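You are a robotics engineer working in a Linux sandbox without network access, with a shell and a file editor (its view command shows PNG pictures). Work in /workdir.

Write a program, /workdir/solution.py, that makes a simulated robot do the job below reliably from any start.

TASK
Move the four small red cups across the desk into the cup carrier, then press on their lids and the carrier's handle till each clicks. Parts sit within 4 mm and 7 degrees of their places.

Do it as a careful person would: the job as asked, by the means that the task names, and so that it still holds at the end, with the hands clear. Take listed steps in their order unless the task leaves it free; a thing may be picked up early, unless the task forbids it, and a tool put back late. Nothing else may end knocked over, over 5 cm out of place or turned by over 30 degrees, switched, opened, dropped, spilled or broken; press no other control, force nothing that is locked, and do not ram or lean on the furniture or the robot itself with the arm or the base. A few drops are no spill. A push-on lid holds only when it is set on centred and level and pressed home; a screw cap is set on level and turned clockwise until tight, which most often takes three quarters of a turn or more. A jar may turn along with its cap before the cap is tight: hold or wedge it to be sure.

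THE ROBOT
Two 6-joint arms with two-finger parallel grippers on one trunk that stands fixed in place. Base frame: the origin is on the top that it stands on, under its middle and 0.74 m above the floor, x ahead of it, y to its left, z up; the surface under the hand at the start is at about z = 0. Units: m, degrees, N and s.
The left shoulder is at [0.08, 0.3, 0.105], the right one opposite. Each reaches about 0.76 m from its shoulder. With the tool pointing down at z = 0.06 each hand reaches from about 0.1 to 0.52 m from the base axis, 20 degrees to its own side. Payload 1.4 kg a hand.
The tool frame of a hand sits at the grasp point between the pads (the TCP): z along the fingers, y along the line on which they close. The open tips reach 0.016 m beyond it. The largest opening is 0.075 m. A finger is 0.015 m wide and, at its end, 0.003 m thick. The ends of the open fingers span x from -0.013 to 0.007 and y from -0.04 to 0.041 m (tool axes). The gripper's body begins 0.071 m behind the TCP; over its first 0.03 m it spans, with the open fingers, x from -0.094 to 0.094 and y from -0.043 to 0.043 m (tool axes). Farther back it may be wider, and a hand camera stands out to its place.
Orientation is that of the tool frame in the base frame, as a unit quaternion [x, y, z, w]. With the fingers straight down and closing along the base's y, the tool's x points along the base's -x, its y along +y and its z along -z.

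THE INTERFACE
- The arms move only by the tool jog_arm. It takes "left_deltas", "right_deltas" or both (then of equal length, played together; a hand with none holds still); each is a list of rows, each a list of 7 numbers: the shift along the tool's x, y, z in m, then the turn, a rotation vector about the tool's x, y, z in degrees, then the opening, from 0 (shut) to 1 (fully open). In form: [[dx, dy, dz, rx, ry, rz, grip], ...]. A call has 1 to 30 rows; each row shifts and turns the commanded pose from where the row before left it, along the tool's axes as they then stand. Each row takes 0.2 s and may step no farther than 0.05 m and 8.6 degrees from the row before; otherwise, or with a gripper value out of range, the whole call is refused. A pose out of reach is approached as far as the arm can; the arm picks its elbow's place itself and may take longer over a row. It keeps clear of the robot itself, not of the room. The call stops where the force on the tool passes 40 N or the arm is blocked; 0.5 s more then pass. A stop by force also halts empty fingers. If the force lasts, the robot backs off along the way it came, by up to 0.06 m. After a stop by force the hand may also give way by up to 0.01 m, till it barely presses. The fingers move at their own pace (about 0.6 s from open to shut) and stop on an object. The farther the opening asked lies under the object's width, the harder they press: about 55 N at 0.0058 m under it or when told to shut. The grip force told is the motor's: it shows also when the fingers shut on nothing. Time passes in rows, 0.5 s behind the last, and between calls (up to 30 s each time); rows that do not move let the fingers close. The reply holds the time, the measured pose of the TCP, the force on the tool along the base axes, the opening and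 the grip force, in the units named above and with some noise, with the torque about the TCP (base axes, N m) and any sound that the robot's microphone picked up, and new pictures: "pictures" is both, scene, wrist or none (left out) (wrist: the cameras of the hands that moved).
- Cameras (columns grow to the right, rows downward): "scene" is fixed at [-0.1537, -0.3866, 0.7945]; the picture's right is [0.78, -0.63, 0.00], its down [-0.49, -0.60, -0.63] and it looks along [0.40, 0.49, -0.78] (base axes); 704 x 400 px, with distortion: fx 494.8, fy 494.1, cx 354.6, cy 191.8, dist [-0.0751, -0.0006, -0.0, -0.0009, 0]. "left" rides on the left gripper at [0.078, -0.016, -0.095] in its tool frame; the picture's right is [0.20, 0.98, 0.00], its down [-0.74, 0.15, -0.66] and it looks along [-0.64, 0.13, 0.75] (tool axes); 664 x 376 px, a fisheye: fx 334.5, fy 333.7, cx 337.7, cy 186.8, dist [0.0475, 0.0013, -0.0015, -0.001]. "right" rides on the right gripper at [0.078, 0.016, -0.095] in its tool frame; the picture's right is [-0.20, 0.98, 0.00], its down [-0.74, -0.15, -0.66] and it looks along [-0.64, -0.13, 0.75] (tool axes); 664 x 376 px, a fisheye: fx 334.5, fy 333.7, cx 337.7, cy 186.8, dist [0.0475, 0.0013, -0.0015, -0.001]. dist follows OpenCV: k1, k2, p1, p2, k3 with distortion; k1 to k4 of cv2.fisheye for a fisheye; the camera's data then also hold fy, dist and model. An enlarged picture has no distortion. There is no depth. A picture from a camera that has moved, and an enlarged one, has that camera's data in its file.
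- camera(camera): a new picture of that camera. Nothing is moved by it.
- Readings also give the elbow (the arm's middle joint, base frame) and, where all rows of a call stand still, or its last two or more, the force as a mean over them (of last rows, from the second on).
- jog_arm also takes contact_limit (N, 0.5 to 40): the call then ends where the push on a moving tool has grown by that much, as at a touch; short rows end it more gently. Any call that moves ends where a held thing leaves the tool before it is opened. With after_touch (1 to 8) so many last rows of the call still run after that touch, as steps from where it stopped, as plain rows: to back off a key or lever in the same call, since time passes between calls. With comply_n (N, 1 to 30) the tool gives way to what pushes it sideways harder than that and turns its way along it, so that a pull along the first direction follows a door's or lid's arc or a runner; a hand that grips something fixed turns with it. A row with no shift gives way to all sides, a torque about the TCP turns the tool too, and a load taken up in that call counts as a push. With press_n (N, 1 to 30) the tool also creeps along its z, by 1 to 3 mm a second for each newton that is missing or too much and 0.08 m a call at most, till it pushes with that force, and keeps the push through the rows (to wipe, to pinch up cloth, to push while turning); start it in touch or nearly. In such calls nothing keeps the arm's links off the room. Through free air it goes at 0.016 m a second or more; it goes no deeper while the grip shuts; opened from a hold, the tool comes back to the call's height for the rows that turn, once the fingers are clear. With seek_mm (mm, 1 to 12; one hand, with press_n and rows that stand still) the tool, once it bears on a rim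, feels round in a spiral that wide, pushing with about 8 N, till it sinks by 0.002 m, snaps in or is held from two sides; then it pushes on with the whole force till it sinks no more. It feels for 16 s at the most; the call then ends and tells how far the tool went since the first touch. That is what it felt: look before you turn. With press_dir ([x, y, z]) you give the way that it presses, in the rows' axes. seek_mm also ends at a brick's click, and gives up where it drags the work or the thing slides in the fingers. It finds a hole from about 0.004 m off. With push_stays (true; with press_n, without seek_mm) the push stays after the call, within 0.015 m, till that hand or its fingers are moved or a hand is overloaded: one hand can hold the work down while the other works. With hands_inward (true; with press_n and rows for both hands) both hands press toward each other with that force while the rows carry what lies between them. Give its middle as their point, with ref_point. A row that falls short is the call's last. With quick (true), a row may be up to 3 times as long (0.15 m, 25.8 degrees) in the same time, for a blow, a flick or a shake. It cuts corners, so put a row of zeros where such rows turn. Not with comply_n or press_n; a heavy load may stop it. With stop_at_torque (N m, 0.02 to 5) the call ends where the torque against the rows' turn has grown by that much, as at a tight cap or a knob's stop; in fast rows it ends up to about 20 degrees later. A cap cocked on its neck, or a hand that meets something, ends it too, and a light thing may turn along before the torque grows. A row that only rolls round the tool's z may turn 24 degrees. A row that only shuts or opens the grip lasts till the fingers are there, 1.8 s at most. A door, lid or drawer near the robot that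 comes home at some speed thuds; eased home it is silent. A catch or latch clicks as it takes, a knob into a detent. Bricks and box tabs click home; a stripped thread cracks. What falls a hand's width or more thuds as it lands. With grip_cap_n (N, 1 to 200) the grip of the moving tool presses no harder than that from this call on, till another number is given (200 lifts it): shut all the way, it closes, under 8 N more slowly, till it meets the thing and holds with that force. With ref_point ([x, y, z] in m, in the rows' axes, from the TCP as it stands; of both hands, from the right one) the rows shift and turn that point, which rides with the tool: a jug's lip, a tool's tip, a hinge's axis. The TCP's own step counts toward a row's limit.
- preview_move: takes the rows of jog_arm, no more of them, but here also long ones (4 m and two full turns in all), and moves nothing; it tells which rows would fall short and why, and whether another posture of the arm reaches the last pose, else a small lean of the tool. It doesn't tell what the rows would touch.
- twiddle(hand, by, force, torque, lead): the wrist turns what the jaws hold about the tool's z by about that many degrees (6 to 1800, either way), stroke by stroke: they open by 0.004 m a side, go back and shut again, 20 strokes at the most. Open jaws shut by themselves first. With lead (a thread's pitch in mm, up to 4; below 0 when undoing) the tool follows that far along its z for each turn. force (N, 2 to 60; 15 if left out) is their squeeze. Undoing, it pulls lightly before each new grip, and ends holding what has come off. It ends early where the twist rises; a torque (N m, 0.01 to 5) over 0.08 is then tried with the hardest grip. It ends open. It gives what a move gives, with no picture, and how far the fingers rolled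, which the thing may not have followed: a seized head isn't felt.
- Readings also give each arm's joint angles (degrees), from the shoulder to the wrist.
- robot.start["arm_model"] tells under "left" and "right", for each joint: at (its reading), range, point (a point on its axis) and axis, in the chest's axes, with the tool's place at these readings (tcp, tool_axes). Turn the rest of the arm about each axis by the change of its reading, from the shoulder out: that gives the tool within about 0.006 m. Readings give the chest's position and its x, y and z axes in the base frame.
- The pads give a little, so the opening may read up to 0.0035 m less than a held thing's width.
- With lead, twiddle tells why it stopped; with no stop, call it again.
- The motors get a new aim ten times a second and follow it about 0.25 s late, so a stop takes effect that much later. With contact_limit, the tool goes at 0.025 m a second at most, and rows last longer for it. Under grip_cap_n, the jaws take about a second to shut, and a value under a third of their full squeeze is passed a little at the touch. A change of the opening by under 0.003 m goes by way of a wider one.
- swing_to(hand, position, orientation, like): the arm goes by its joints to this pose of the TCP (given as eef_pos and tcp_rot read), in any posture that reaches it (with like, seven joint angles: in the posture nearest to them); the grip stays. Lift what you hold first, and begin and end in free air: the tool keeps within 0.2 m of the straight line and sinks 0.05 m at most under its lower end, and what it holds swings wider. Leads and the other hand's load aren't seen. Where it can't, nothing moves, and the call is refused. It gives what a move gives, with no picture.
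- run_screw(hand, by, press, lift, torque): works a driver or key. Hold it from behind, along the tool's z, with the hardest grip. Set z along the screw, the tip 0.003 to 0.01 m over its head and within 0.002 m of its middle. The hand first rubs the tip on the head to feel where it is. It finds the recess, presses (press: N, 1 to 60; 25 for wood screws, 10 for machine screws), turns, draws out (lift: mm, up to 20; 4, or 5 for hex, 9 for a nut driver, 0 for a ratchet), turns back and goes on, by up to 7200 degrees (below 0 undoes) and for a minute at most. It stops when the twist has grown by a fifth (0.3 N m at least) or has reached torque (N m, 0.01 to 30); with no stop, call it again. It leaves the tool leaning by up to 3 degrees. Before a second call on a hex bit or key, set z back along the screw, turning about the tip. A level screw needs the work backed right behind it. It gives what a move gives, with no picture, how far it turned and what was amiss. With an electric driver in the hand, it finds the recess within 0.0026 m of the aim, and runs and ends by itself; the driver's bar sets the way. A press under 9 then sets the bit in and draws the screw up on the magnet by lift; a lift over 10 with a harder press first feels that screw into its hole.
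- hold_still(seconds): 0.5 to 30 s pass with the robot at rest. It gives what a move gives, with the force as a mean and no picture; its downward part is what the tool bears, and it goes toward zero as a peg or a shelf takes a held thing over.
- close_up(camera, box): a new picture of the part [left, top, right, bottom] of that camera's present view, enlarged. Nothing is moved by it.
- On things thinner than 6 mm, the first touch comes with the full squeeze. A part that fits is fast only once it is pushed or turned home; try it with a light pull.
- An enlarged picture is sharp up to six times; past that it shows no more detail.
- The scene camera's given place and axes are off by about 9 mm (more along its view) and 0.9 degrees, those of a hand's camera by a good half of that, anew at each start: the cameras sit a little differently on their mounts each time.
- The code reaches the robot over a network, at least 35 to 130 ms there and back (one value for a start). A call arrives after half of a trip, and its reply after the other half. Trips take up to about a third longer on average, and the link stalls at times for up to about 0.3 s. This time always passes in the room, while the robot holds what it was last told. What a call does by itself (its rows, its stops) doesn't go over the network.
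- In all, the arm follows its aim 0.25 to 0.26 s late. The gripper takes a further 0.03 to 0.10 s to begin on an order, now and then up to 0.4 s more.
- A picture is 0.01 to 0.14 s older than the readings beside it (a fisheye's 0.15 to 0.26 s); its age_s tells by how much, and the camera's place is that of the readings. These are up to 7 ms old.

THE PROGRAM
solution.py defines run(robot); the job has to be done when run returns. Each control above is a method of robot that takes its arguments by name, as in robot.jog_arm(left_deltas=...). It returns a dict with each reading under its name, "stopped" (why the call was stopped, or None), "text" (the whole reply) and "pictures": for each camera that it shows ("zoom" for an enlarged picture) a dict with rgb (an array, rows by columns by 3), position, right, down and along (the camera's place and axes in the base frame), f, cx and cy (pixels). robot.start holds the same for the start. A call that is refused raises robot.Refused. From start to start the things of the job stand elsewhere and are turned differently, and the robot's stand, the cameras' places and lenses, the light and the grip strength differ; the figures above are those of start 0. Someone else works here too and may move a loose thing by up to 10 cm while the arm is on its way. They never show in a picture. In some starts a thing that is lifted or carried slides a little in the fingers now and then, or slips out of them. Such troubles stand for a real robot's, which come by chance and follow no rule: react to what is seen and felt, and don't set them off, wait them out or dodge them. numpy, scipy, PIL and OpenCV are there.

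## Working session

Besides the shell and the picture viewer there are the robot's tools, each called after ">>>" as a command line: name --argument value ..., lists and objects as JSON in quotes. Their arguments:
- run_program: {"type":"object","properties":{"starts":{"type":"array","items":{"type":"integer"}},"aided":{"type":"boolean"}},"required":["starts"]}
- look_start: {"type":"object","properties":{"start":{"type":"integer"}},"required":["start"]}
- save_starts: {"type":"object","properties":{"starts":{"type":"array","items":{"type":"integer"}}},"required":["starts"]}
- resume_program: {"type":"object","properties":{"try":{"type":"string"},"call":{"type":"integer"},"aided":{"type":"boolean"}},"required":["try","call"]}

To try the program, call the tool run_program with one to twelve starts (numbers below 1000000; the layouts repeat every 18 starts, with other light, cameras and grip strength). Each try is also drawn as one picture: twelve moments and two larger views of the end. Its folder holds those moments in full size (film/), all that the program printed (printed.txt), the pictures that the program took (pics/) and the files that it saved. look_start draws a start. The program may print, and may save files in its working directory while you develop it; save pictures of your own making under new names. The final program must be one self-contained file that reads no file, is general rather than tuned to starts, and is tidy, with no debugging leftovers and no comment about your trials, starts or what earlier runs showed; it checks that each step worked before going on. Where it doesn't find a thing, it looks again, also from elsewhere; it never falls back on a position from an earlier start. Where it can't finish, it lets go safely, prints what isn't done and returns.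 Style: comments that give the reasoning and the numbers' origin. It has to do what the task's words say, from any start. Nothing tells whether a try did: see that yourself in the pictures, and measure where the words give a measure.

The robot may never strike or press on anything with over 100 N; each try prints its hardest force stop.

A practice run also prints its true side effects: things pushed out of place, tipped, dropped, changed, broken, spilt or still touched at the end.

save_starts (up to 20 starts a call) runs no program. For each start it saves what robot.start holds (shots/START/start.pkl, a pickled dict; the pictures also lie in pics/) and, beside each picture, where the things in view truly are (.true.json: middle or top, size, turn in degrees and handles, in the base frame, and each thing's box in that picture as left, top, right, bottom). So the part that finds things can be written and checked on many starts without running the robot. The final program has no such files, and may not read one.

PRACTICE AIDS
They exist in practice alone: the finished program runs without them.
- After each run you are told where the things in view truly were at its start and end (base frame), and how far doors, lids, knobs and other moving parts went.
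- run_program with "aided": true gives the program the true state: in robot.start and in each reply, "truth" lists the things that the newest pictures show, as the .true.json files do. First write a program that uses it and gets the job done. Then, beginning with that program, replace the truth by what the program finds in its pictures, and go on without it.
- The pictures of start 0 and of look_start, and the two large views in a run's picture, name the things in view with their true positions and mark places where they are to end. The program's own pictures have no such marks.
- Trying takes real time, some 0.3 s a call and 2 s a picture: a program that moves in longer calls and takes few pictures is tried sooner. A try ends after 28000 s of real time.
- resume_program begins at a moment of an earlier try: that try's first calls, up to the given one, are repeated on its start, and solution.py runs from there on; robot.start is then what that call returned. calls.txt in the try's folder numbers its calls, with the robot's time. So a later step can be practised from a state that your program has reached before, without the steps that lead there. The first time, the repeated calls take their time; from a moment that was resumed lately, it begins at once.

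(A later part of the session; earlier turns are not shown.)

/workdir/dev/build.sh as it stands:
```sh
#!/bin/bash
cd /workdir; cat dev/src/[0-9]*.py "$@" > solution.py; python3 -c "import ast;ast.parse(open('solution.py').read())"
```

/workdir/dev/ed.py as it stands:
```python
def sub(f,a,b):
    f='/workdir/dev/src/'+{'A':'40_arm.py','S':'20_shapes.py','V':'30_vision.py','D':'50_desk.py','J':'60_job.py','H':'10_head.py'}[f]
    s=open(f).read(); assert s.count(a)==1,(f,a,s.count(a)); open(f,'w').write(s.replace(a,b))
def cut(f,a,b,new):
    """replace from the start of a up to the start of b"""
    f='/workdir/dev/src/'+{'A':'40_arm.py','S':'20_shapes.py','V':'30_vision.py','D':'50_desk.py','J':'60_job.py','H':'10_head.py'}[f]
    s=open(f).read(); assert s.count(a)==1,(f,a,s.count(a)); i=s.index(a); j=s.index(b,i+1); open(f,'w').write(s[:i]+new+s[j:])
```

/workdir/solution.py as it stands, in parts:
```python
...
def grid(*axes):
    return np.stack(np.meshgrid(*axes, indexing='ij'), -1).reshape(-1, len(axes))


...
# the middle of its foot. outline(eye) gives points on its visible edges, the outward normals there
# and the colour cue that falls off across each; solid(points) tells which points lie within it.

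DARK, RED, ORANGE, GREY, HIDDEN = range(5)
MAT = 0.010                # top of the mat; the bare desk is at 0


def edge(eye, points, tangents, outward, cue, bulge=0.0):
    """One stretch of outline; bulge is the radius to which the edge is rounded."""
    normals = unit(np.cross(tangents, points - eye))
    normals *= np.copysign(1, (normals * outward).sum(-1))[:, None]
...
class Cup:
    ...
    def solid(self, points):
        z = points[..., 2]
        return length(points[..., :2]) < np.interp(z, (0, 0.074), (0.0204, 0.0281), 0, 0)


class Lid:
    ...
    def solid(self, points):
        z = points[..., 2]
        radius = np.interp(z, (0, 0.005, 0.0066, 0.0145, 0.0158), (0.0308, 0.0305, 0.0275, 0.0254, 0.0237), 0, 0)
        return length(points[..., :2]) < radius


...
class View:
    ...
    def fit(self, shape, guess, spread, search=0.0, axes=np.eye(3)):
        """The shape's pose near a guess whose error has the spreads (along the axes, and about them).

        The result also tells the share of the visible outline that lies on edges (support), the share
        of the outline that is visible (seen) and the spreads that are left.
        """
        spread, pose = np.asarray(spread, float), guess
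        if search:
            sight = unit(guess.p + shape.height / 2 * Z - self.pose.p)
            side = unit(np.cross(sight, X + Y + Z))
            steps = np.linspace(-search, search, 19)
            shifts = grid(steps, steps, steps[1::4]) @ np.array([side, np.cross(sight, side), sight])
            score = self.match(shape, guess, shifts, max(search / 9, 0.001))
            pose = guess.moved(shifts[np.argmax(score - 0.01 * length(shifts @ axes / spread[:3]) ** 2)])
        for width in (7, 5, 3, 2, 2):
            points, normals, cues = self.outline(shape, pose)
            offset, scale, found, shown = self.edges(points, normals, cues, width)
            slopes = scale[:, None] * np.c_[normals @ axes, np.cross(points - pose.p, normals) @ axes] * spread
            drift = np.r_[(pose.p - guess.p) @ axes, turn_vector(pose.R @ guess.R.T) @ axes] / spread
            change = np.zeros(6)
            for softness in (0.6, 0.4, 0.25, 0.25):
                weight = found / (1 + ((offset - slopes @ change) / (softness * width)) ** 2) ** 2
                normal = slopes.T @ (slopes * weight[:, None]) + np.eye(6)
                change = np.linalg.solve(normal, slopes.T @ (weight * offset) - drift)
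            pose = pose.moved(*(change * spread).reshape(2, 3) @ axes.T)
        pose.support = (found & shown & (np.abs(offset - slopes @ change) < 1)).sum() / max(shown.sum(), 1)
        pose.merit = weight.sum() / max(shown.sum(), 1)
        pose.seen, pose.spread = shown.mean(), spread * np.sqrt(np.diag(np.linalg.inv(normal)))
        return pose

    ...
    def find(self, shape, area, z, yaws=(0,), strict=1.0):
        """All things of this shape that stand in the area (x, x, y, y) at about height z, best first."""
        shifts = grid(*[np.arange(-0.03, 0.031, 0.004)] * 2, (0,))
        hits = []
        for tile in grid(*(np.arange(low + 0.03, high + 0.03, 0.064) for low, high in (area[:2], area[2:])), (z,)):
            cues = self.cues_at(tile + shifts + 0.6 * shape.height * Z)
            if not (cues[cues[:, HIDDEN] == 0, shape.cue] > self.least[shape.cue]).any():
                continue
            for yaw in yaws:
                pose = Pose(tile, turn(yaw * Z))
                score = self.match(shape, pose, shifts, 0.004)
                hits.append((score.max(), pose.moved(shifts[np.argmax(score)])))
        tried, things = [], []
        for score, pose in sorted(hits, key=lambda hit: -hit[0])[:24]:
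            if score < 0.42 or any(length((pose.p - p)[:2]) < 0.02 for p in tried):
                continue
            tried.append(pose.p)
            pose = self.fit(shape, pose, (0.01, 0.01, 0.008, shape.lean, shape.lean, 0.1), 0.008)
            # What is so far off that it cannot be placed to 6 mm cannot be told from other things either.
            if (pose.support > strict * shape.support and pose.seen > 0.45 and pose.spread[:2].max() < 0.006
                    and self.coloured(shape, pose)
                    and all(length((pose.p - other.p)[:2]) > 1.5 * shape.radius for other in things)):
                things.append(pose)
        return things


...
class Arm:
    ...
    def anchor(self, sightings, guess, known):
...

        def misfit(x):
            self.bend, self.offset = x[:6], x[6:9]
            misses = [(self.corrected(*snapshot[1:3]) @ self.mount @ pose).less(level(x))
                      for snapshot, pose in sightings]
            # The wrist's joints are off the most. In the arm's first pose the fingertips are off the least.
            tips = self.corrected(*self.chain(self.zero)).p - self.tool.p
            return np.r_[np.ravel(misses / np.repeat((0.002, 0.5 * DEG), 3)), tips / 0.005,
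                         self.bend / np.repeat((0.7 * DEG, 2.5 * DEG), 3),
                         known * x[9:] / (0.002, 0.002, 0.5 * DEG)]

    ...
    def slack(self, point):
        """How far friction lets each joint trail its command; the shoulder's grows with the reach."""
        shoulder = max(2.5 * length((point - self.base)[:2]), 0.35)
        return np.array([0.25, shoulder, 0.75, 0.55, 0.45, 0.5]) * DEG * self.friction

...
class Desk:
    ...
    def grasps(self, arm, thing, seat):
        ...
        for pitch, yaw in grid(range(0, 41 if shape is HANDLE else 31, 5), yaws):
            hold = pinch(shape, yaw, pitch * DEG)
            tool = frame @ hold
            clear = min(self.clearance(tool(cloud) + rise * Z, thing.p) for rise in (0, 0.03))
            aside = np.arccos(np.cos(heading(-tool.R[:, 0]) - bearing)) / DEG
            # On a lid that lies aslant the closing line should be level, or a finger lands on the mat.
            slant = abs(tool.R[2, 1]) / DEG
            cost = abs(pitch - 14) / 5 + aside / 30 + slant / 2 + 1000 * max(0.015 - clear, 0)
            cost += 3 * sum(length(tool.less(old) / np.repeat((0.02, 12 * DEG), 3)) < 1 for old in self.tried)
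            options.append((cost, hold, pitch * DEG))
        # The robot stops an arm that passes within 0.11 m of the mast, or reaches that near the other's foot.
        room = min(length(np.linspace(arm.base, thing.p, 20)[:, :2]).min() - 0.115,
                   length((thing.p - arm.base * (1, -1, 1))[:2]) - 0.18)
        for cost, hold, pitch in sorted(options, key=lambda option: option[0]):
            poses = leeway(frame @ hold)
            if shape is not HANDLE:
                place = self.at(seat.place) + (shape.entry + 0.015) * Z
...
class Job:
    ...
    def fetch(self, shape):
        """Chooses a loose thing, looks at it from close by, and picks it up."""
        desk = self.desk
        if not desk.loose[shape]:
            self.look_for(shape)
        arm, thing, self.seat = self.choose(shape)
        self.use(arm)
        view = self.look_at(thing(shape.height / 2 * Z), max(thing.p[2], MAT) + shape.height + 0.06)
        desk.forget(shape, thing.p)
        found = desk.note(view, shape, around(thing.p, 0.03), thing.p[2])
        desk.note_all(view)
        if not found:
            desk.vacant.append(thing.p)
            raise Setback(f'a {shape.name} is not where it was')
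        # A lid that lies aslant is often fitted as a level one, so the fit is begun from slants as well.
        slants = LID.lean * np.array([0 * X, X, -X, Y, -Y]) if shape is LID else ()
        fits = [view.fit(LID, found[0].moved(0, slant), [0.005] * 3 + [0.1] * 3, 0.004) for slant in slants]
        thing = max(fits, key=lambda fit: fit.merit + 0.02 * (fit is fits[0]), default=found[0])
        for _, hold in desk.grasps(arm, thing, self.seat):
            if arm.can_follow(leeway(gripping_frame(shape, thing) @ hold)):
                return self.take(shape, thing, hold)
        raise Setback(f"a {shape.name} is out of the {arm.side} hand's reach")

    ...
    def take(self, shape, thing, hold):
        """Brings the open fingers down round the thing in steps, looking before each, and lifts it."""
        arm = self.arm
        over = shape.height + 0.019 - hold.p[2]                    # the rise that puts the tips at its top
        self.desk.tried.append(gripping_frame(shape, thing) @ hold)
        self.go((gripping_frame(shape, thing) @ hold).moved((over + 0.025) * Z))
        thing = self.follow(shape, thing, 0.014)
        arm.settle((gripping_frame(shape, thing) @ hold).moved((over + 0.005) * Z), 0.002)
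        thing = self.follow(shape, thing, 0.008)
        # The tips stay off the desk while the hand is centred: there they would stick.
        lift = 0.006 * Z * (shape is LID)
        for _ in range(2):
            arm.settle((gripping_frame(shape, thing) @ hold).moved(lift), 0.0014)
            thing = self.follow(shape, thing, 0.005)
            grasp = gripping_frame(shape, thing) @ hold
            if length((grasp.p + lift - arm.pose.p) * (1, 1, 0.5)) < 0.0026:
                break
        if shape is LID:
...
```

```bash
cd /workdir/dev; python3 - <<'E'
from ed import *
sub('S','''# and the colour cue that falls off across each; solid(points) tells which points lie within it.
''','''# and the colour cue that falls off across each; solid(points) tells which points lie within it.
#   lean     how far off upright it may stand, as the spread of a fit
#   support  the share of its outline that must lie on edges for it to count as found
#   hull     points on its outside, for keeping it clear of things while it is carried
#   gaps     the least and the greatest finger gap at which it is held: its width, less the give
#   squeeze  the grip in N: light for the paper cup, firm for what is pressed home through the fingers
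#   entry    how far its foot sinks from the edge of its seat until it is home
#   stages   the heights over that edge at which the camera measures it against its seat
''')
sub('J','''        # A lid that lies aslant is often fitted as a level one, so the fit is begun from slants as well.
''','''        # From above, a lid that lies aslant looks much like a level one, so the fit begins from slants too.
''')
sub('J','''        thing = max(fits, key=lambda fit: fit.merit + 0.02 * (fit is fits[0]), default=found[0])
''','''        thing = max(fits, key=lambda fit: fit.merit + 0.02 * (fit is fits[0]), default=found[0])
''')
sub('A','''        """How far friction lets each joint trail its command; the shoulder's grows with the reach."""
''','''        """How far friction lets each joint's reading trail its command; the shoulder's grows with the reach."""
''')
sub('A','''        # The arm's'''[:0]+'''        def misfit(x):
''','''        def misfit(x):
''')
sub('A','''            # The wrist's joints are off the most. In the arm's first pose the fingertips are off the least.
''','''            # Each term is divided by its likely error: a sighting is good to 2 mm and half a degree, and of
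            # the hand's 2 to 6 degrees most are the wrist's. In the first pose the fingertips are off the least.
''')
sub('V','''        for width in (7, 5, 3, 2, 2):
''','''        # Edges are sought in an ever narrower band of pixels; those far from the rest lose their weight.
        for width in (7, 5, 3, 2, 2):
''')
sub('V','''        shifts = grid(*[np.arange(-0.03, 0.031, 0.004)] * 2, (0,))
''','''        # The outline changes little within a tile of 0.064 m, so one of them is slid over each tile.
        shifts = grid(*[np.arange(-0.03, 0.031, 0.004)] * 2, (0,))
''')
sub('V','''        The result also tells the share of the visible outline that lies on edges (support), the share
        of the outline that is visible (seen) and the spreads that are left.
''','''        The result also tells the share of the visible outline that lies on edges (support), how closely
        it does (merit), the share of the outline that is visible (seen) and the spreads that are left.
''')
sub('D','''            cost += 3 * sum(''','''            # A grasp within 0.02 m and 12 degrees of one that was tried is much the same one.
            cost += 3 * sum(''')
sub('J','''        # The tips stay off the desk while''','''        # The open fingers leave a lid or a rim 6 mm on either side; the hand is centred to under half of that.
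        # The tips stay off the desk while''')
E
./build.sh; awk 'length>118' ../solution.py; grep -n -E '#|"""' ../solution.py | grep -i -E 'trial|start|earlier|run[s ]|debug|todo|often|test' ; sed -n '/^    def take/,/arm.fingers(0, grip_cap_n=shape/p' ../solution.py
```

```text
47:    """The shortest rotation, as a vector, that lays the unit vector a on b."""
96:#   gaps     the least and the greatest finger gap at which it is held: its width, less the give
684:                # Each joint's command runs ahead by its slack, in the direction in which it goes.
754:        # The wrist is a round body whose axis runs 0.044 m behind the fingers.
846:        """Corners of a way up, across and down to the goal: the shortest that clears everything by 0.02 m."""
949:        self.misses = 0                        # how often that load has not gone in
    def take(self, shape, thing, hold):
        """Brings the open fingers down round the thing in steps, looking before each, and lifts it."""
        arm = self.arm
        over = shape.height + 0.019 - hold.p[2]                    # the rise that puts the tips at its top
        self.desk.tried.append(gripping_frame(shape, thing) @ hold)
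        self.go((gripping_frame(shape, thing) @ hold).moved((over + 0.025) * Z))
        thing = self.follow(shape, thing, 0.014)
        arm.settle((gripping_frame(shape, thing) @ hold).moved((over + 0.005) * Z), 0.002)
        thing = self.follow(shape, thing, 0.008)
        # The open fingers leave a lid or a rim 6 mm on either side; the hand is centred to under half of that.
        # The tips stay off the desk while the hand is centred: there they would stick.
        lift = 0.006 * Z * (shape is LID)
        for _ in range(2):
            arm.settle((gripping_frame(shape, thing) @ hold).moved(lift), 0.0014)
            thing = self.follow(shape, thing, 0.005)
            grasp = gripping_frame(shape, thing) @ hold
            if length((grasp.p + lift - arm.pose.p) * (1, 1, 0.5)) < 0.0026:
                break
        if shape is LID:
            arm.move(grasp.moved(-0.0045 * Z), step=0.006, touch=True)
        arm.held = arm.pose.inverse() @ gripping_frame(shape, thing)
        if shape is not HANDLE:                # a round thing's y axis is taken along the closing line
            arm.held.R = arm.held.R @ turn((heading(arm.held.R[1]) - np.pi / 2) * Z)
        self.origin = arm.pose @ arm.held
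        # Under 8 N the fingers close slowly, and do not flick what the first of them meets.
        arm.fingers(0, grip_cap_n=CUP.squeeze)
        arm.fingers(0, grip_cap_n=shape.squeeze)
```

```bash
cd /workdir/dev; ./build.sh; cp ../solution.py final_033.py; wc ../solution.py; grep -c -E 'open\(|pickle|truth|_print' ../solution.py; grep -n -E 'truth|open\(' ../solution.py
```

```text
 1441  9856 77529 ../solution.py
3
3:The joints are soft and the readings lie millimetres and degrees off the truth, so no place is
505:        self.bend = np.zeros(6)                # truth less reading, for each joint
506:        self.offset = np.zeros(3)              # truth less reading, for the arm's foot
```

>>> run_program --starts '[1000,1001,1002,1003,1004,1005,1006,1007,1008,1009,1010,1011]'

```text
start 1000: the program ran to its end; ended at 538 s after 320 calls; force stops 0; side effects: none; picture: runs/033_start1000/film.png
truly, at the start (base frame, m): small red cup middle [0.363, 0.294, 0.048], turned -102.0 degrees; small red cup middle [0.388, 0.192, 0.048], turned -120.0 degrees; small red cup middle [0.278, 0.241, 0.048], turned 58.0 degrees; small red cup middle [0.188, 0.304, 0.048], turned -12.0 degrees; small black lid middle [0.34, -0.1, 0.018], turned -90.0 degrees; small black lid middle [0.418, -0.202, 0.018], turned 97.0 degrees; small black lid middle [0.225, -0.103, 0.018], turned -90.0 degrees; small black lid middle [0.218, -0.196, 0.018], turned -90.0 degrees; carrier handle middle [0.415, 0.045, 0.071], turned -90.0 degrees; display module middle [0.38, -0.305, 0.022], turned -90.0 degrees; encoder knob middle [0.38, -0.38, 0.028], turned -90.0 degrees; driver module middle [0.31, -0.281, 0.024], turned -90.0 degrees; driver module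 middle [0.31, -0.334, 0.024], turned -90.0 degrees; driver module middle [0.31, -0.387, 0.024], turned -90.0 degrees; plug-in relay middle [0.24, -0.3, 0.033], turned -90.0 degrees; plug-in relay middle [0.24, -0.375, 0.033], turned -90.0 degrees
truly, at the end (base frame, m): small red cup middle [0.319, 0.088, 0.051], turned -143.0 degrees; small red cup middle [0.233, 0.088, 0.051], turned -153.0 degrees; small red cup middle [0.319, 0.002, 0.051], turned 25.0 degrees; small red cup middle [0.233, 0.002, 0.051], turned -97.0 degrees; small black lid middle [0.233, 0.088, 0.092], turned -116.0 degrees; small black lid middle [0.233, 0.002, 0.092], turned 82.0 degrees; small black lid middle [0.319, 0.088, 0.092], turned -61.0 degrees; small black lid middle [0.319, 0.002, 0.092], turned -66.0 degrees; carrier handle middle [0.276, 0.045, 0.088], turned -90.0 degrees; plug-in relay middle [0.24, -0.375, 0.033], turned -90.0 degrees; driver module middle [0.31, -0.387, 0.024], turned -90.0 degrees; driver module middle [0.31, -0.334, 0.024], turned -90.0 degrees; plug-in relay middle [0.24, -0.3, 0.033], turned -90.0 degrees; encoder knob middle [0.38, -0.38, 0.028], turned -90.0 degrees; driver module middle [0.31, -0.281, 0.024], turned -90.0 degrees; display module middle [0.38, -0.305, 0.022], turned -90.0 degrees
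Trying again: a cup is not where it was.
Trying again: the handle did not go home.
Done: the four cups are in the carrier, and their lids and the handle have clicked home.

start 1001: the program ran to its end; ended at 495 s after 284 calls; force stops 0; side effects: none; picture: runs/033_start1001/film.png
truly, at the start (base frame, m): small red cup middle [0.491, 0.328, 0.048], turned -64.0 degrees; small red cup middle [0.438, 0.192, 0.048], turned -120.0 degrees; small red cup middle [0.339, 0.238, 0.048], turned 99.0 degrees; small red cup middle [0.241, 0.271, 0.048], turned 177.0 degrees; small black lid middle [0.492, -0.196, 0.018], turned 5.0 degrees; small black lid middle [0.379, -0.184, 0.018], turned -5.0 degrees; small black lid middle [0.275, -0.103, 0.018], turned -90.0 degrees; small black lid middle [0.187, -0.192, 0.013], turned -130.0 degrees; carrier handle middle [0.465, 0.045, 0.071], turned -90.0 degrees; display module middle [0.43, -0.305, 0.022], turned -90.0 degrees; driver module middle [0.36, -0.281, 0.024], turned -90.0 degrees; driver module middle [0.36, -0.334, 0.024], turned -90.0 degrees; encoder knob middle [0.43, -0.38, 0.028], turned -90.0 degrees; plug-in relay middle [0.29, -0.3, 0.033], turned -90.0 degrees; driver module middle [0.36, -0.387, 0.024], turned -90.0 degrees; plug-in relay middle [0.29, -0.375, 0.033], turned -90.0 degrees
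truly, at the end (base frame, m): small red cup middle [0.283, 0.088, 0.051], turned -113.0 degrees; small red cup middle [0.282, 0.002, 0.051], turned -157.0 degrees; small red cup middle [0.368, 0.087, 0.051], turned 78.0 degrees; small red cup middle [0.368, 0.002, 0.051], turned 128.0 degrees; small black lid middle [0.368, 0.002, 0.092], turned 81.0 degrees; small black lid middle [0.282, 0.002, 0.092], turned 13.0 degrees; small black lid middle [0.368, 0.087, 0.092], turned -63.0 degrees; small black lid middle [0.283, 0.088, 0.092], turned -62.0 degrees; carrier handle middle [0.325, 0.045, 0.088], turned -91.0 degrees; plug-in relay middle [0.29, -0.375, 0.033], turned -90.0 degrees; plug-in relay middle [0.29, -0.3, 0.033], turned -90.0 degrees; driver module middle [0.36, -0.387, 0.024], turned -90.0 degrees; driver module middle [0.36, -0.334, 0.024], turned -90.0 degrees; driver module middle [0.36, -0.281, 0.024], turned -90.0 degrees; encoder knob middle [0.43, -0.38, 0.028], turned -90.0 degrees; controller main board middle [0.35, -0.555, 0.027], turned -90.0 degrees
Done: the four cups are in the carrier, and their lids and the handle have clicked home.

start 1002: the program ran to its end; ended at 532 s after 330 calls; force stops 0; side effects: none; picture: runs/033_start1002/film.png
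truly, at the start (base frame, m): small red cup middle [0.484, 0.334, 0.048], turned -88.0 degrees; small red cup middle [0.45, 0.247, 0.048], turned 123.0 degrees; small red cup middle [0.283, 0.334, 0.048], turned 5.0 degrees; small red cup middle [0.354, 0.245, 0.048], turned -8.0 degrees; small black lid middle [0.39, -0.1, 0.018], turned -90.0 degrees; small black lid middle [0.45, -0.186, 0.018], turned 18.0 degrees; small black lid middle [0.3, -0.171, 0.018], turned -81.0 degrees; small black lid middle [0.191, -0.127, 0.014], turned -74.0 degrees; carrier handle middle [0.465, 0.045, 0.071], turned -90.0 degrees; display module middle [0.43, -0.305, 0.022], turned -90.0 degrees; driver module middle [0.36, -0.281, 0.024], turned -90.0 degrees; driver module middle [0.36, -0.334, 0.024], turned -90.0 degrees; encoder knob middle [0.43, -0.38, 0.028], turned -90.0 degrees; plug-in relay middle [0.29, -0.3, 0.033], turned -90.0 degrees; driver module middle [0.36, -0.387, 0.024], turned -90.0 degrees; plug-in relay middle [0.29, -0.375, 0.033], turned -90.0 degrees
truly, at the end (base frame, m): small red cup middle [0.283, 0.088, 0.051], turned -142.0 degrees; small red cup middle [0.282, 0.003, 0.051], turned 77.0 degrees; small red cup middle [0.368, 0.002, 0.051], turned -47.0 degrees; small red cup middle [0.368, 0.088, 0.051], turned -32.0 degrees; small black lid middle [0.368, 0.002, 0.092], turned -152.0 degrees; small black lid middle [0.282, 0.003, 0.092], turned 56.0 degrees; small black lid middle [0.283, 0.088, 0.092], turned -64.0 degrees; small black lid middle [0.368, 0.088, 0.092], turned -94.0 degrees; carrier handle middle [0.325, 0.045, 0.088], turned -89.0 degrees; plug-in relay middle [0.29, -0.375, 0.033], turned -90.0 degrees; plug-in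 relay middle [0.29, -0.3, 0.033], turned -90.0 degrees; driver module middle [0.36, -0.387, 0.024], turned -90.0 degrees; driver module middle [0.36, -0.334, 0.024], turned -90.0 degrees; driver module middle [0.36, -0.281, 0.024], turned -90.0 degrees; encoder knob middle [0.43, -0.38, 0.028], turned -90.0 degrees; display module middle [0.43, -0.305, 0.022], turned -90.0 degrees
Trying again: a handle is not where it was.
Trying again: a handle is not where it was.
Done: the four cups are in the carrier, and their lids and the handle have clicked home.

start 1003: the program ran to its end; ended at 449 s after 313 calls; force stops 0; side effects: none; picture: runs/033_start1003/film.png
truly, at the start (base frame, m): small red cup middle [0.38, 0.321, 0.048], turned 8.0 degrees; small red cup middle [0.388, 0.192, 0.048], turned -120.0 degrees; small red cup middle [0.287, 0.224, 0.048], turned 90.0 degrees; small red cup middle [0.195, 0.21, 0.048], turned 85.0 degrees; small black lid middle [0.34, -0.1, 0.018], turned -90.0 degrees; small black lid middle [0.312, -0.198, 0.018], turned -113.0 degrees; small black lid middle [0.225, -0.103, 0.018], turned -90.0 degrees; small black lid middle [0.218, -0.196, 0.018], turned -90.0 degrees; carrier handle middle [0.415, 0.045, 0.071], turned -90.0 degrees; display module middle [0.38, -0.305, 0.022], turned -90.0 degrees; encoder knob middle [0.38, -0.38, 0.028], turned -90.0 degrees; driver module middle [0.31, -0.281, 0.024], turned -90.0 degrees; driver module middle [0.31, -0.334, 0.024], turned -90.0 degrees; driver module middle [0.31, -0.387, 0.024], turned -90.0 degrees; plug-in relay middle [0.24, -0.3, 0.033], turned -90.0 degrees; plug-in relay middle [0.24, -0.375, 0.033], turned -90.0 degrees
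truly, at the end (base frame, m): small red cup middle [0.319, 0.088, 0.051], turned -35.0 degrees; small red cup middle [0.233, 0.087, 0.051], turned -152.0 degrees; small red cup middle [0.319, 0.002, 0.051], turned 60.0 degrees; small red cup middle [0.232, 0.002, 0.051], turned 26.0 degrees; small black lid middle [0.233, 0.087, 0.092], turned -115.0 degrees; small black lid middle [0.232, 0.002, 0.092], turned -111.0 degrees; small black lid middle [0.319, 0.088, 0.092], turned -61.0 degrees; small black lid middle [0.319, 0.002, 0.092], turned -65.0 degrees; carrier handle middle [0.276, 0.045, 0.088], turned -90.0 degrees; plug-in relay middle [0.24, -0.375, 0.033], turned -90.0 degrees; driver module middle [0.31, -0.387, 0.024], turned -90.0 degrees; plug-in relay middle [0.24, -0.3, 0.033], turned -90.0 degrees; driver module middle [0.31, -0.334, 0.024], turned -90.0 degrees; encoder knob middle [0.38, -0.38, 0.028], turned -90.0 degrees; driver module middle [0.31, -0.281, 0.024], turned -90.0 degrees; display module middle [0.38, -0.305, 0.022], turned -90.0 degrees
Trying again: the handle did not go home.
Done: the four cups are in the carrier, and their lids and the handle have clicked home.

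start 1004: the program ran to its end; ended at 516 s after 300 calls; force stops 0; side effects: none; picture: runs/033_start1004/film.png
truly, at the start (base frame, m): small red cup middle [0.446, 0.32, 0.048], turned -31.0 degrees; small red cup middle [0.22, 0.311, 0.048], turned -136.0 degrees; small red cup middle [0.338, 0.332, 0.048], turned -28.0 degrees; small red cup middle [0.334, 0.246, 0.048], turned -95.0 degrees; small black lid middle [0.469, -0.072, 0.018], turned -91.0 degrees; small black lid middle [0.382, -0.076, 0.018], turned -90.0 degrees; small black lid middle [0.161, -0.136, 0.008], turned 100.0 degrees; small black lid middle [0.268, -0.146, 0.018], turned -90.0 degrees; carrier handle middle [0.465, 0.095, 0.071], turned -90.0 degrees; driver module middle [0.36, -0.284, 0.024], turned -90.0 degrees; encoder knob middle [0.43, -0.33, 0.028], turned -90.0 degrees; display module middle [0.43, -0.255, 0.022], turned -90.0 degrees; driver module middle [0.36, -0.337, 0.024], turned -90.0 degrees; driver module middle [0.36, -0.231, 0.024], turned -90.0 degrees; plug-in relay middle [0.29, -0.325, 0.033], turned -90.0 degrees; plug-in relay middle [0.29, -0.25, 0.033], turned -90.0 degrees
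truly, at the end (base frame, m): small red cup middle [0.283, 0.138, 0.051], turned -68.0 degrees; small red cup middle [0.368, 0.052, 0.051], turned 153.0 degrees; small red cup middle [0.369, 0.138, 0.051], turned -89.0 degrees; small red cup middle [0.282, 0.052, 0.051], turned -129.0 degrees; small black lid middle [0.282, 0.052, 0.092], turned -48.0 degrees; small black lid middle [0.368, 0.051, 0.092], turned -94.0 degrees; small black lid middle [0.369, 0.138, 0.092], turned 149.0 degrees; small black lid middle [0.283, 0.138, 0.092], turned -62.0 degrees; carrier handle middle [0.325, 0.095, 0.088], turned -91.0 degrees; plug-in relay middle [0.29, -0.325, 0.033], turned -90.0 degrees; driver module middle [0.36, -0.337, 0.024], turned -90.0 degrees; plug-in relay middle [0.29, -0.25, 0.033], turned -90.0 degrees; driver module middle [0.36, -0.284, 0.024], turned -90.0 degrees; controller main board middle [0.35, -0.505, 0.027], turned -90.0 degrees; controller kit board middle [0.36, -0.505, 0.01], turned -90.0 degrees; encoder knob middle [0.43, -0.33, 0.028], turned -90.0 degrees
Trying again: a cup is not where it was.
Done: the four cups are in the carrier, and their lids and the handle have clicked home.

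start 1005: the program ran to its end; ended at 413 s after 272 calls; force stops 0; side effects: none; picture: runs/033_start1005/film.png
truly, at the start (base frame, m): small red cup middle [0.414, 0.401, 0.048], turned -124.0 degrees; small red cup middle [0.438, 0.292, 0.048], turned -120.0 degrees; small red cup middle [0.29, 0.397, 0.048], turned 179.0 degrees; small red cup middle [0.274, 0.305, 0.048], turned 172.0 degrees; small black lid middle [0.39, 0.0, 0.018], turned -90.0 degrees; small black lid middle [0.413, -0.104, 0.018], turned 94.0 degrees; small black lid middle [0.192, -0.023, 0.014], turned 99.0 degrees; small black lid middle [0.302, -0.087, 0.018], turned -109.0 degrees; carrier handle middle [0.465, 0.145, 0.071], turned -90.0 degrees; encoder knob middle [0.43, -0.28, 0.028], turned -90.0 degrees; driver module middle [0.36, -0.287, 0.024], turned -90.0 degrees; driver module middle [0.36, -0.234, 0.024], turned -90.0 degrees; display module middle [0.43, -0.205, 0.022], turned -90.0 degrees; plug-in relay middle [0.29, -0.275, 0.033], turned -90.0 degrees; driver module middle [0.36, -0.181, 0.024], turned -90.0 degrees; plug-in relay middle [0.29, -0.2, 0.033], turned -90.0 degrees
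truly, at the end (base frame, m): small red cup middle [0.282, 0.101, 0.051], turned 179.0 degrees; small red cup middle [0.283, 0.188, 0.051], turned -146.0 degrees; small red cup middle [0.368, 0.187, 0.051], turned 132.0 degrees; small red cup middle [0.368, 0.102, 0.051], turned 137.0 degrees; small black lid middle [0.368, 0.187, 0.092], turned -72.0 degrees; small black lid middle [0.282, 0.101, 0.092], turned 102.0 degrees; small black lid middle [0.368, 0.102, 0.092], turned 74.0 degrees; small black lid middle [0.283, 0.188, 0.092], turned -78.0 degrees; carrier handle middle [0.325, 0.145, 0.088], turned -90.0 degrees; plug-in relay middle [0.29, -0.275, 0.033], turned -90.0 degrees; controller main board middle [0.35, -0.455, 0.027], turned -90.0 degrees; controller kit board middle [0.36, -0.455, 0.01], turned -90.0 degrees; driver module middle [0.36, -0.287, 0.024], turned -90.0 degrees; plug-in relay middle [0.29, -0.2, 0.033], turned -90.0 degrees; driver module middle [0.36, -0.234, 0.024], turned -90.0 degrees; encoder knob middle [0.43, -0.28, 0.028], turned -90.0 degrees
Done: the four cups are in the carrier, and their lids and the handle have clicked home.

start 1006: the program ran to its end; ended at 475 s after 302 calls; force stops 0; side effects: none; picture: runs/033_start1006/film.png
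truly, at the start (base frame, m): small red cup middle [0.399, 0.481, 0.048], turned -165.0 degrees; small red cup middle [0.388, 0.392, 0.048], turned -120.0 degrees; small red cup middle [0.318, 0.481, 0.048], turned -102.0 degrees; small red cup middle [0.173, 0.478, 0.048], turned 173.0 degrees; small black lid middle [0.325, 0.064, 0.018], turned 103.0 degrees; small black lid middle [0.429, 0.037, 0.018], turned 179.0 degrees; small black lid middle [0.228, 0.018, 0.018], turned -100.0 degrees; small black lid middle [0.022, 0.125, 0.008], turned 124.0 degrees; carrier handle middle [0.411, 0.245, 0.072], turned -90.0 degrees; encoder knob middle [0.38, -0.18, 0.028], turned -90.0 degrees; controller main board middle [0.3, -0.355, 0.027], turned -90.0 degrees; controller kit board middle [0.31, -0.355, 0.01], turned -90.0 degrees; cup leaflet middle [0.582, 0.26, 0.133], turned -90.0 degrees; driver module middle [0.31, -0.187, 0.024], turned -90.0 degrees; cup practice board middle [0.31, 0.26, 0.015], turned -90.0 degrees; cup carrier middle [0.275, 0.245, 0.029], turned -90.0 degrees
truly, at the end (base frame, m): small red cup middle [0.233, 0.202, 0.051], turned 139.0 degrees; small red cup middle [0.233, 0.288, 0.051], turned -126.0 degrees; small red cup middle [0.319, 0.288, 0.051], turned -140.0 degrees; small red cup middle [0.319, 0.202, 0.051], turned 94.0 degrees; small black lid middle [0.233, 0.288, 0.092], turned 156.0 degrees; small black lid middle [0.319, 0.202, 0.092], turned -136.0 degrees; small black lid middle [0.319, 0.288, 0.092], turned -46.0 degrees; small black lid middle [0.233, 0.202, 0.092], turned 105.0 degrees; carrier handle middle [0.275, 0.245, 0.088], turned -90.0 degrees; controller main board middle [0.3, -0.355, 0.027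], turned -90.0 degrees; controller kit board middle [0.31, -0.355, 0.01], turned -90.0 degrees; cup carrier middle [0.275, 0.245, 0.029], turned -90.0 degrees; cup practice board middle [0.31, 0.26, 0.015], turned -90.0 degrees; plug-in relay middle [0.24, -0.175, 0.033], turned -90.0 degrees; driver module middle [0.31, -0.187, 0.024], turned -90.0 degrees; encoder knob middle [0.38, -0.18, 0.028], turned -90.0 degrees
Trying again: the handle did not go home.
Done: the four cups are in the carrier, and their lids and the handle have clicked home.

start 1007: the program ran to its end; ended at 449 s after 312 calls; force stops 0; side effects: none; picture: runs/033_start1007/film.png
truly, at the start (base frame, m): small red cup middle [0.455, 0.324, 0.048], turned 178.0 degrees; small red cup middle [0.489, 0.239, 0.048], turned 78.0 degrees; small red cup middle [0.279, 0.34, 0.048], turned 132.0 degrees; small red cup middle [0.334, 0.246, 0.048], turned -95.0 degrees; small black lid middle [0.39, -0.05, 0.018], turned -90.0 degrees; small black lid middle [0.338, -0.145, 0.018], turned -15.0 degrees; small black lid middle [0.275, -0.053, 0.018], turned -90.0 degrees; small black lid middle [0.137, -0.1, 0.008], turned -103.0 degrees; carrier handle middle [0.465, 0.095, 0.071], turned -90.0 degrees; encoder knob middle [0.43, -0.33, 0.028], turned -90.0 degrees; driver module middle [0.36, -0.284, 0.024], turned -90.0 degrees; display module middle [0.43, -0.255, 0.022], turned -90.0 degrees; driver module middle [0.36, -0.337, 0.024], turned -90.0 degrees; driver module middle [0.36, -0.231, 0.024], turned -90.0 degrees; plug-in relay middle [0.29, -0.325, 0.033], turned -90.0 degrees; plug-in relay middle [0.29, -0.25, 0.033], turned -90.0 degrees
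truly, at the end (base frame, m): small red cup middle [0.282, 0.051, 0.051], turned 127.0 degrees; small red cup middle [0.282, 0.138, 0.051], turned 52.0 degrees; small red cup middle [0.369, 0.052, 0.051], turned 84.0 degrees; small red cup middle [0.369, 0.138, 0.051], turned -111.0 degrees; small black lid middle [0.369, 0.052, 0.092], turned -95.0 degrees; small black lid middle [0.282, 0.051, 0.092], turned -4.0 degrees; small black lid middle [0.369, 0.138, 0.092], turned -59.0 degrees; small black lid middle [0.282, 0.138, 0.092], turned -60.0 degrees; carrier handle middle [0.325, 0.095, 0.088], turned -90.0 degrees; plug-in relay middle [0.29, -0.325, 0.033], turned -90.0 degrees; driver module middle [0.36, -0.337, 0.024], turned -90.0 degrees; plug-in relay middle [0.29, -0.25, 0.033], turned -90.0 degrees; driver module middle [0.36, -0.284, 0.024], turned -90.0 degrees; controller main board middle [0.35, -0.505, 0.027], turned -90.0 degrees; controller kit board middle [0.36, -0.505, 0.01], turned -90.0 degrees; encoder knob middle [0.43, -0.33, 0.028], turned -90.0 degrees
Trying again: the cup did not go home.
Done: the four cups are in the carrier, and their lids and the handle have clicked home.

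start 1008: the program ran to its end; ended at 487 s after 289 calls; force stops 0; side effects: none; picture: runs/033_start1008/film.png
truly, at the start (base frame, m): small red cup middle [0.364, 0.329, 0.048], turned -179.0 degrees; small red cup middle [0.433, 0.228, 0.048], turned -141.0 degrees; small red cup middle [0.24, 0.342, 0.048], turned 104.0 degrees; small red cup middle [0.184, 0.234, 0.048], turned -112.0 degrees; small black lid middle [0.421, -0.169, 0.018], turned -93.0 degrees; small black lid middle [0.342, -0.135, 0.018], turned -178.0 degrees; small black lid middle [0.225, -0.103, 0.018], turned -90.0 degrees; small black lid middle [0.14, -0.166, 0.014], turned -106.0 degrees; carrier handle middle [0.415, 0.045, 0.071], turned -90.0 degrees; display module middle [0.38, -0.305, 0.022], turned -90.0 degrees; encoder knob middle [0.38, -0.38, 0.028], turned -90.0 degrees; driver module middle [0.31, -0.281, 0.024], turned -90.0 degrees; driver module middle [0.31, -0.334, 0.024], turned -90.0 degrees; driver module middle [0.31, -0.387, 0.024], turned -90.0 degrees; plug-in relay middle [0.24, -0.3, 0.033], turned -90.0 degrees; plug-in relay middle [0.24, -0.375, 0.033], turned -90.0 degrees
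truly, at the end (base frame, m): small red cup middle [0.319, 0.088, 0.051], turned 139.0 degrees; small red cup middle [0.232, 0.088, 0.051], turned -179.0 degrees; small red cup middle [0.318, 0.002, 0.051], turned 25.0 degrees; small red cup middle [0.232, 0.002, 0.051], turned -176.0 degrees; small black lid middle [0.232, 0.002, 0.092], turned -52.0 degrees; small black lid middle [0.232, 0.088, 0.092], turned -170.0 degrees; small black lid middle [0.319, 0.088, 0.092], turned -62.0 degrees; small black lid middle [0.318, 0.002, 0.092], turned -72.0 degrees; carrier handle middle [0.275, 0.045, 0.088], turned -90.0 degrees; plug-in relay middle [0.24, -0.375, 0.033], turned -90.0 degrees; driver module middle [0.31, -0.387, 0.024], turned -90.0 degrees; plug-in relay middle [0.24, -0.3, 0.033], turned -90.0 degrees; driver module middle [0.31, -0.334, 0.024], turned -90.0 degrees; encoder knob middle [0.38, -0.38, 0.028], turned -90.0 degrees; driver module middle [0.31, -0.281, 0.024], turned -90.0 degrees; display module middle [0.38, -0.305, 0.022], turned -90.0 degrees
Done: the four cups are in the carrier, and their lids and the handle have clicked home.

start 1009: the program ran to its end; ended at 478 s after 276 calls; force stops 0; side effects: none; picture: runs/033_start1009/film.png
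truly, at the start (base frame, m): small red cup middle [0.483, 0.39, 0.048], turned 53.0 degrees; small red cup middle [0.314, 0.326, 0.048], turned -1.0 degrees; small red cup middle [0.235, 0.315, 0.048], turned -154.0 degrees; small red cup middle [0.315, 0.256, 0.048], turned 180.0 degrees; small black lid middle [0.39, -0.05, 0.018], turned -90.0 degrees; small black lid middle [0.437, -0.14, 0.018], turned -132.0 degrees; small black lid middle [0.275, -0.053, 0.018], turned -90.0 degrees; small black lid middle [0.268, -0.146, 0.018], turned -90.0 degrees; carrier handle middle [0.465, 0.095, 0.071], turned -90.0 degrees; driver module middle [0.36, -0.284, 0.024], turned -90.0 degrees; encoder knob middle [0.43, -0.33, 0.028], turned -90.0 degrees; display module middle [0.43, -0.255, 0.022], turned -90.0 degrees; driver module middle [0.36, -0.337, 0.024], turned -90.0 degrees; driver module middle [0.36, -0.231, 0.024], turned -90.0 degrees; plug-in relay middle [0.29, -0.325, 0.033], turned -90.0 degrees; plug-in relay middle [0.29, -0.25, 0.033], turned -90.0 degrees
truly, at the end (base frame, m): small red cup middle [0.282, 0.138, 0.051], turned 7.0 degrees; small red cup middle [0.282, 0.052, 0.051], turned -54.0 degrees; small red cup middle [0.369, 0.052, 0.051], turned 141.0 degrees; small red cup middle [0.368, 0.138, 0.051], turned -153.0 degrees; small black lid middle [0.369, 0.052, 0.092], turned -97.0 degrees; small black lid middle [0.282, 0.052, 0.092], turned -126.0 degrees; small black lid middle [0.368, 0.138, 0.092], turned -58.0 degrees; small black lid middle [0.282, 0.138, 0.092], turned -62.0 degrees; carrier handle middle [0.325, 0.095, 0.088], turned -91.0 degrees; plug-in relay middle [0.29, -0.325, 0.033], turned -90.0 degrees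; driver module middle [0.36, -0.337, 0.024], turned -90.0 degrees; plug-in relay middle [0.29, -0.25, 0.033], turned -90.0 degrees; driver module middle [0.36, -0.284, 0.024], turned -90.0 degrees; controller main board middle [0.35, -0.505, 0.027], turned -90.0 degrees; controller kit board middle [0.36, -0.505, 0.01], turned -90.0 degrees; encoder knob middle [0.43, -0.33, 0.028], turned -90.0 degrees
Done: the four cups are in the carrier, and their lids and the handle have clicked home.

start 1010: the program ran to its end; ended at 456 s after 275 calls; force stops 0; side effects: none; picture: runs/033_start1010/film.png
truly, at the start (base frame, m): small red cup middle [0.23, 0.302, 0.048], turned 142.0 degrees; small red cup middle [0.438, 0.242, 0.048], turned -120.0 degrees; small red cup middle [0.498, 0.38, 0.048], turned 60.0 degrees; small red cup middle [0.334, 0.246, 0.048], turned -95.0 degrees; small black lid middle [0.445, -0.131, 0.018], turned -56.0 degrees; small black lid middle [0.123, 0.027, 0.008], turned -56.0 degrees; small black lid middle [0.275, -0.053, 0.018], turned -90.0 degrees; small black lid middle [0.268, -0.146, 0.018], turned -90.0 degrees; carrier handle middle [0.465, 0.095, 0.071], turned -90.0 degrees; driver module middle [0.36, -0.284, 0.024], turned -90.0 degrees; encoder knob middle [0.43, -0.33, 0.028], turned -90.0 degrees; display module middle [0.43, -0.255, 0.022], turned -90.0 degrees; driver module middle [0.36, -0.337, 0.024], turned -90.0 degrees; driver module middle [0.36, -0.231, 0.024], turned -90.0 degrees; plug-in relay middle [0.29, -0.325, 0.033], turned -90.0 degrees; plug-in relay middle [0.29, -0.25, 0.033], turned -90.0 degrees
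truly, at the end (base frame, m): small red cup middle [0.368, 0.052, 0.051], turned 87.0 degrees; small red cup middle [0.282, 0.052, 0.051], turned -159.0 degrees; small red cup middle [0.282, 0.138, 0.051], turned 14.0 degrees; small red cup middle [0.368, 0.138, 0.051], turned -111.0 degrees; small black lid middle [0.282, 0.052, 0.092], turned -37.0 degrees; small black lid middle [0.368, 0.052, 0.092], turned -47.0 degrees; small black lid middle [0.368, 0.138, 0.092], turned -58.0 degrees; small black lid middle [0.282, 0.138, 0.092], turned -62.0 degrees; carrier handle middle [0.325, 0.095, 0.088], turned -91.0 degrees; plug-in relay middle [0.29, -0.325, 0.033], turned -90.0 degrees; driver module middle [0.36, -0.337, 0.024], turned -90.0 degrees; plug-in relay middle [0.29, -0.25, 0.033], turned -90.0 degrees; driver module middle [0.36, -0.284, 0.024], turned -90.0 degrees; controller main board middle [0.35, -0.505, 0.027], turned -90.0 degrees; controller kit board middle [0.36, -0.505, 0.01], turned -90.0 degrees; encoder knob middle [0.43, -0.33, 0.028], turned -90.0 degrees
Done: the four cups are in the carrier, and their lids and the handle have clicked home.

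start 1011: the program ran to its end; ended at 405 s after 276 calls; force stops 0; side effects: none; picture: runs/033_start1011/film.png
truly, at the start (base frame, m): small red cup middle [0.381, 0.361, 0.048], turned -9.0 degrees; small red cup middle [0.438, 0.242, 0.048], turned -120.0 degrees; small red cup middle [0.251, 0.321, 0.048], turned 137.0 degrees; small red cup middle [0.334, 0.246, 0.048], turned -95.0 degrees; small black lid middle [0.39, -0.05, 0.018], turned -90.0 degrees; small black lid middle [0.385, -0.144, 0.018], turned -90.0 degrees; small black lid middle [0.273, -0.136, 0.018], turned 68.0 degrees; small black lid middle [0.128, -0.031, 0.008], turned 87.0 degrees; carrier handle middle [0.465, 0.095, 0.071], turned -90.0 degrees; driver module middle [0.36, -0.284, 0.024], turned -90.0 degrees; encoder knob middle [0.43, -0.33, 0.028], turned -90.0 degrees; display module middle [0.43, -0.255, 0.022], turned -90.0 degrees; driver module middle [0.36, -0.337, 0.024], turned -90.0 degrees; driver module middle [0.36, -0.231, 0.024], turned -90.0 degrees; plug-in relay middle [0.29, -0.325, 0.033], turned -90.0 degrees; plug-in relay middle [0.29, -0.25, 0.033], turned -90.0 degrees
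truly, at the end (base frame, m): small red cup middle [0.283, 0.052, 0.051], turned -66.0 degrees; small red cup middle [0.283, 0.138, 0.051], turned -147.0 degrees; small red cup middle [0.369, 0.052, 0.051], turned 91.0 degrees; small red cup middle [0.369, 0.138, 0.051], turned -115.0 degrees; small black lid middle [0.369, 0.052, 0.092], turned -95.0 degrees; small black lid middle [0.283, 0.052, 0.092], turned -84.0 degrees; small black lid middle [0.283, 0.138, 0.092], turned 96.0 degrees; small black lid middle [0.369, 0.138, 0.092], turned 137.0 degrees; carrier handle middle [0.326, 0.095, 0.088], turned -90.0 degrees; plug-in relay middle [0.29, -0.325, 0.033], turned -90.0 degrees; driver module middle [0.36, -0.337, 0.024], turned -90.0 degrees; plug-in relay middle [0.29, -0.25, 0.033], turned -90.0 degrees; driver module middle [0.36, -0.284, 0.024], turned -90.0 degrees; controller main board middle [0.35, -0.505, 0.027], turned -90.0 degrees; controller kit board middle [0.36, -0.505, 0.01], turned -90.0 degrees; encoder knob middle [0.43, -0.33, 0.028], turned -90.0 degrees
Done: the four cups are in the carrier, and their lids and the handle have clicked home.
```

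View /workdir/runs/033_start1002/film.png

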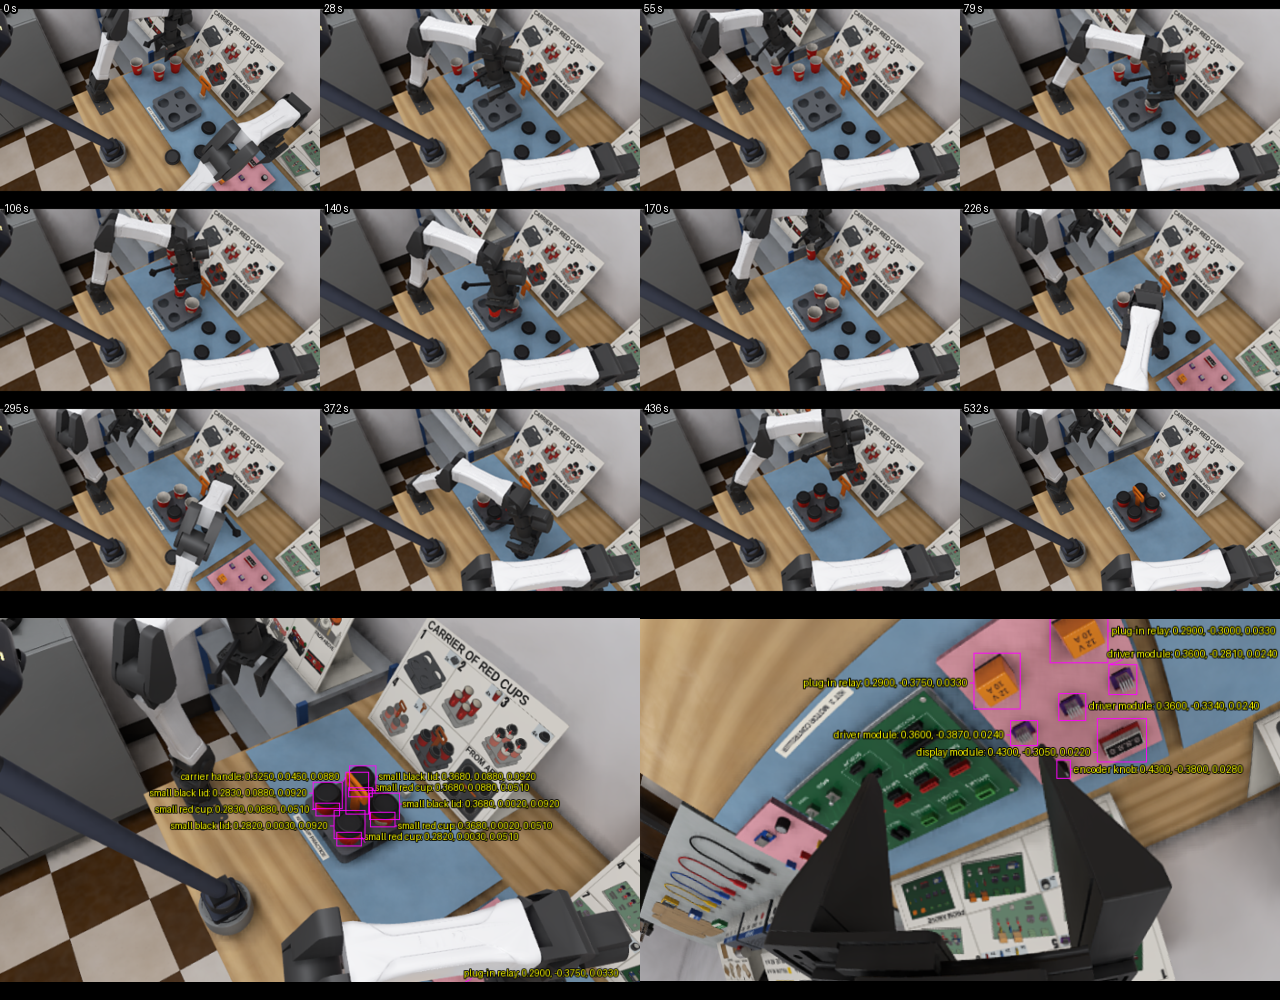

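```bash
cd /workdir/runs/033_start1002; ls; ls pics | tail -60 | tr '\n' ' '; tail -85 calls.txt | cut -c1-110
```

```text
calls.txt
film
film.png
pics
printed.txt
solution.py
271_left.json 271_left.png 273_left.json 273_left.png 275_left.json 275_left.png 280_left.json 280_left.png 282_left.json 282_left.png 285_left.json 285_left.png 291_left.json 291_left.png 296_left.json 296_left.png 298_left.json 298_left.png 301_left.json 301_left.png 304_left.json 304_left.png 306_left.json 306_left.png 309_left.json 309_left.png 311_left.json 311_left.png 313_left.json 313_left.png 317_left.json 317_left.png 319_left.json 319_left.png 323_left.json 323_left.png 326_left.json 326_left.png 328_left.json 328_left.png 332_right.json 332_right.png 335_right.json 335_right.png 338_right.json 338_right.png 344_right.json 344_right.png 349_right.json 349_right.png 351_right.json 351_right.png 354_right.json 354_right.png 356_right.json 356_right.png 366_right.json 366_right.png 369_right.json 369_right.png 246 383.2 s camera
247 388.2 s jog_arm
248 388.2 s camera
249 390.1 s jog_arm
250 391.5 s jog_arm
251 391.7 s camera
252 393.3 s jog_arm
253 394.6 s jog_arm
254 396.0 s jog_arm
255 397.3 s jog_arm
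256 397.4 s camera
257 399.2 s jog_arm
258 400.1 s jog_arm
259 401.5 s jog_arm
260 403.1 s jog_arm
261 403.1 s camera
262 407.3 s jog_arm
263 407.3 s camera
264 409.2 s preview_move
265 414.0 s jog_arm
266 414.0 s camera
267 415.7 s jog_arm
268 415.8 s camera
269 418.4 s jog_arm
270 418.5 s camera
271 420.0 s jog_arm
272 422.6 s jog_arm
273 422.6 s camera
274 428.0 s jog_arm
275 428.1 s camera
276 433.9 s jog_arm
277 434.0 s camera
278 436.0 s preview_move
279 440.8 s jog_arm
280 440.8 s camera
281 442.6 s jog_arm
282 442.7 s camera
283 445.4 s jog_arm
284 446.7 s jog_arm
285 448.1 s jog_arm
286 448.1 s camera
287 449.6 s jog_arm
288 452.2 s jog_arm
289 452.2 s camera
290 457.6 s jog_arm
291 457.7 s camera
292 465.6 s jog_arm
293 471.9 s jog_arm
294 471.9 s camera
295 473.8 s preview_move
296 478.3 s jog_arm
297 478.4 s camera
298 479.6 s jog_arm
299 481.0 s jog_arm
300 481.1 s camera
301 483.8 s jog_arm
302 485.1 s jog_arm
303 486.5 s jog_arm
304 487.8 s jog_arm
305 489.2 s jog_arm
306 489.2 s camera
307 494.9 s jog_arm
308 496.1 s jog_arm
309 497.6 s jog_arm
310 497.7 s camera
311 500.9 s jog_arm
312 501.0 s camera
313 503.4 s jog_arm
314 504.7 s jog_arm
315 504.8 s camera
316 506.8 s jog_arm
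317 506.8 s camera
318 508.9 s jog_arm
319 510.2 s jog_arm
320 511.8 s jog_arm
321 513.1 s jog_arm
322 514.3 s jog_arm
323 515.2 s jog_arm
324 516.6 s jog_arm
325 519.0 s jog_arm
326 520.5 s jog_arm
327 520.6 s camera
328 525.2 s jog_arm
329 525.2 s camera
330 531.9 s jog_arm
```

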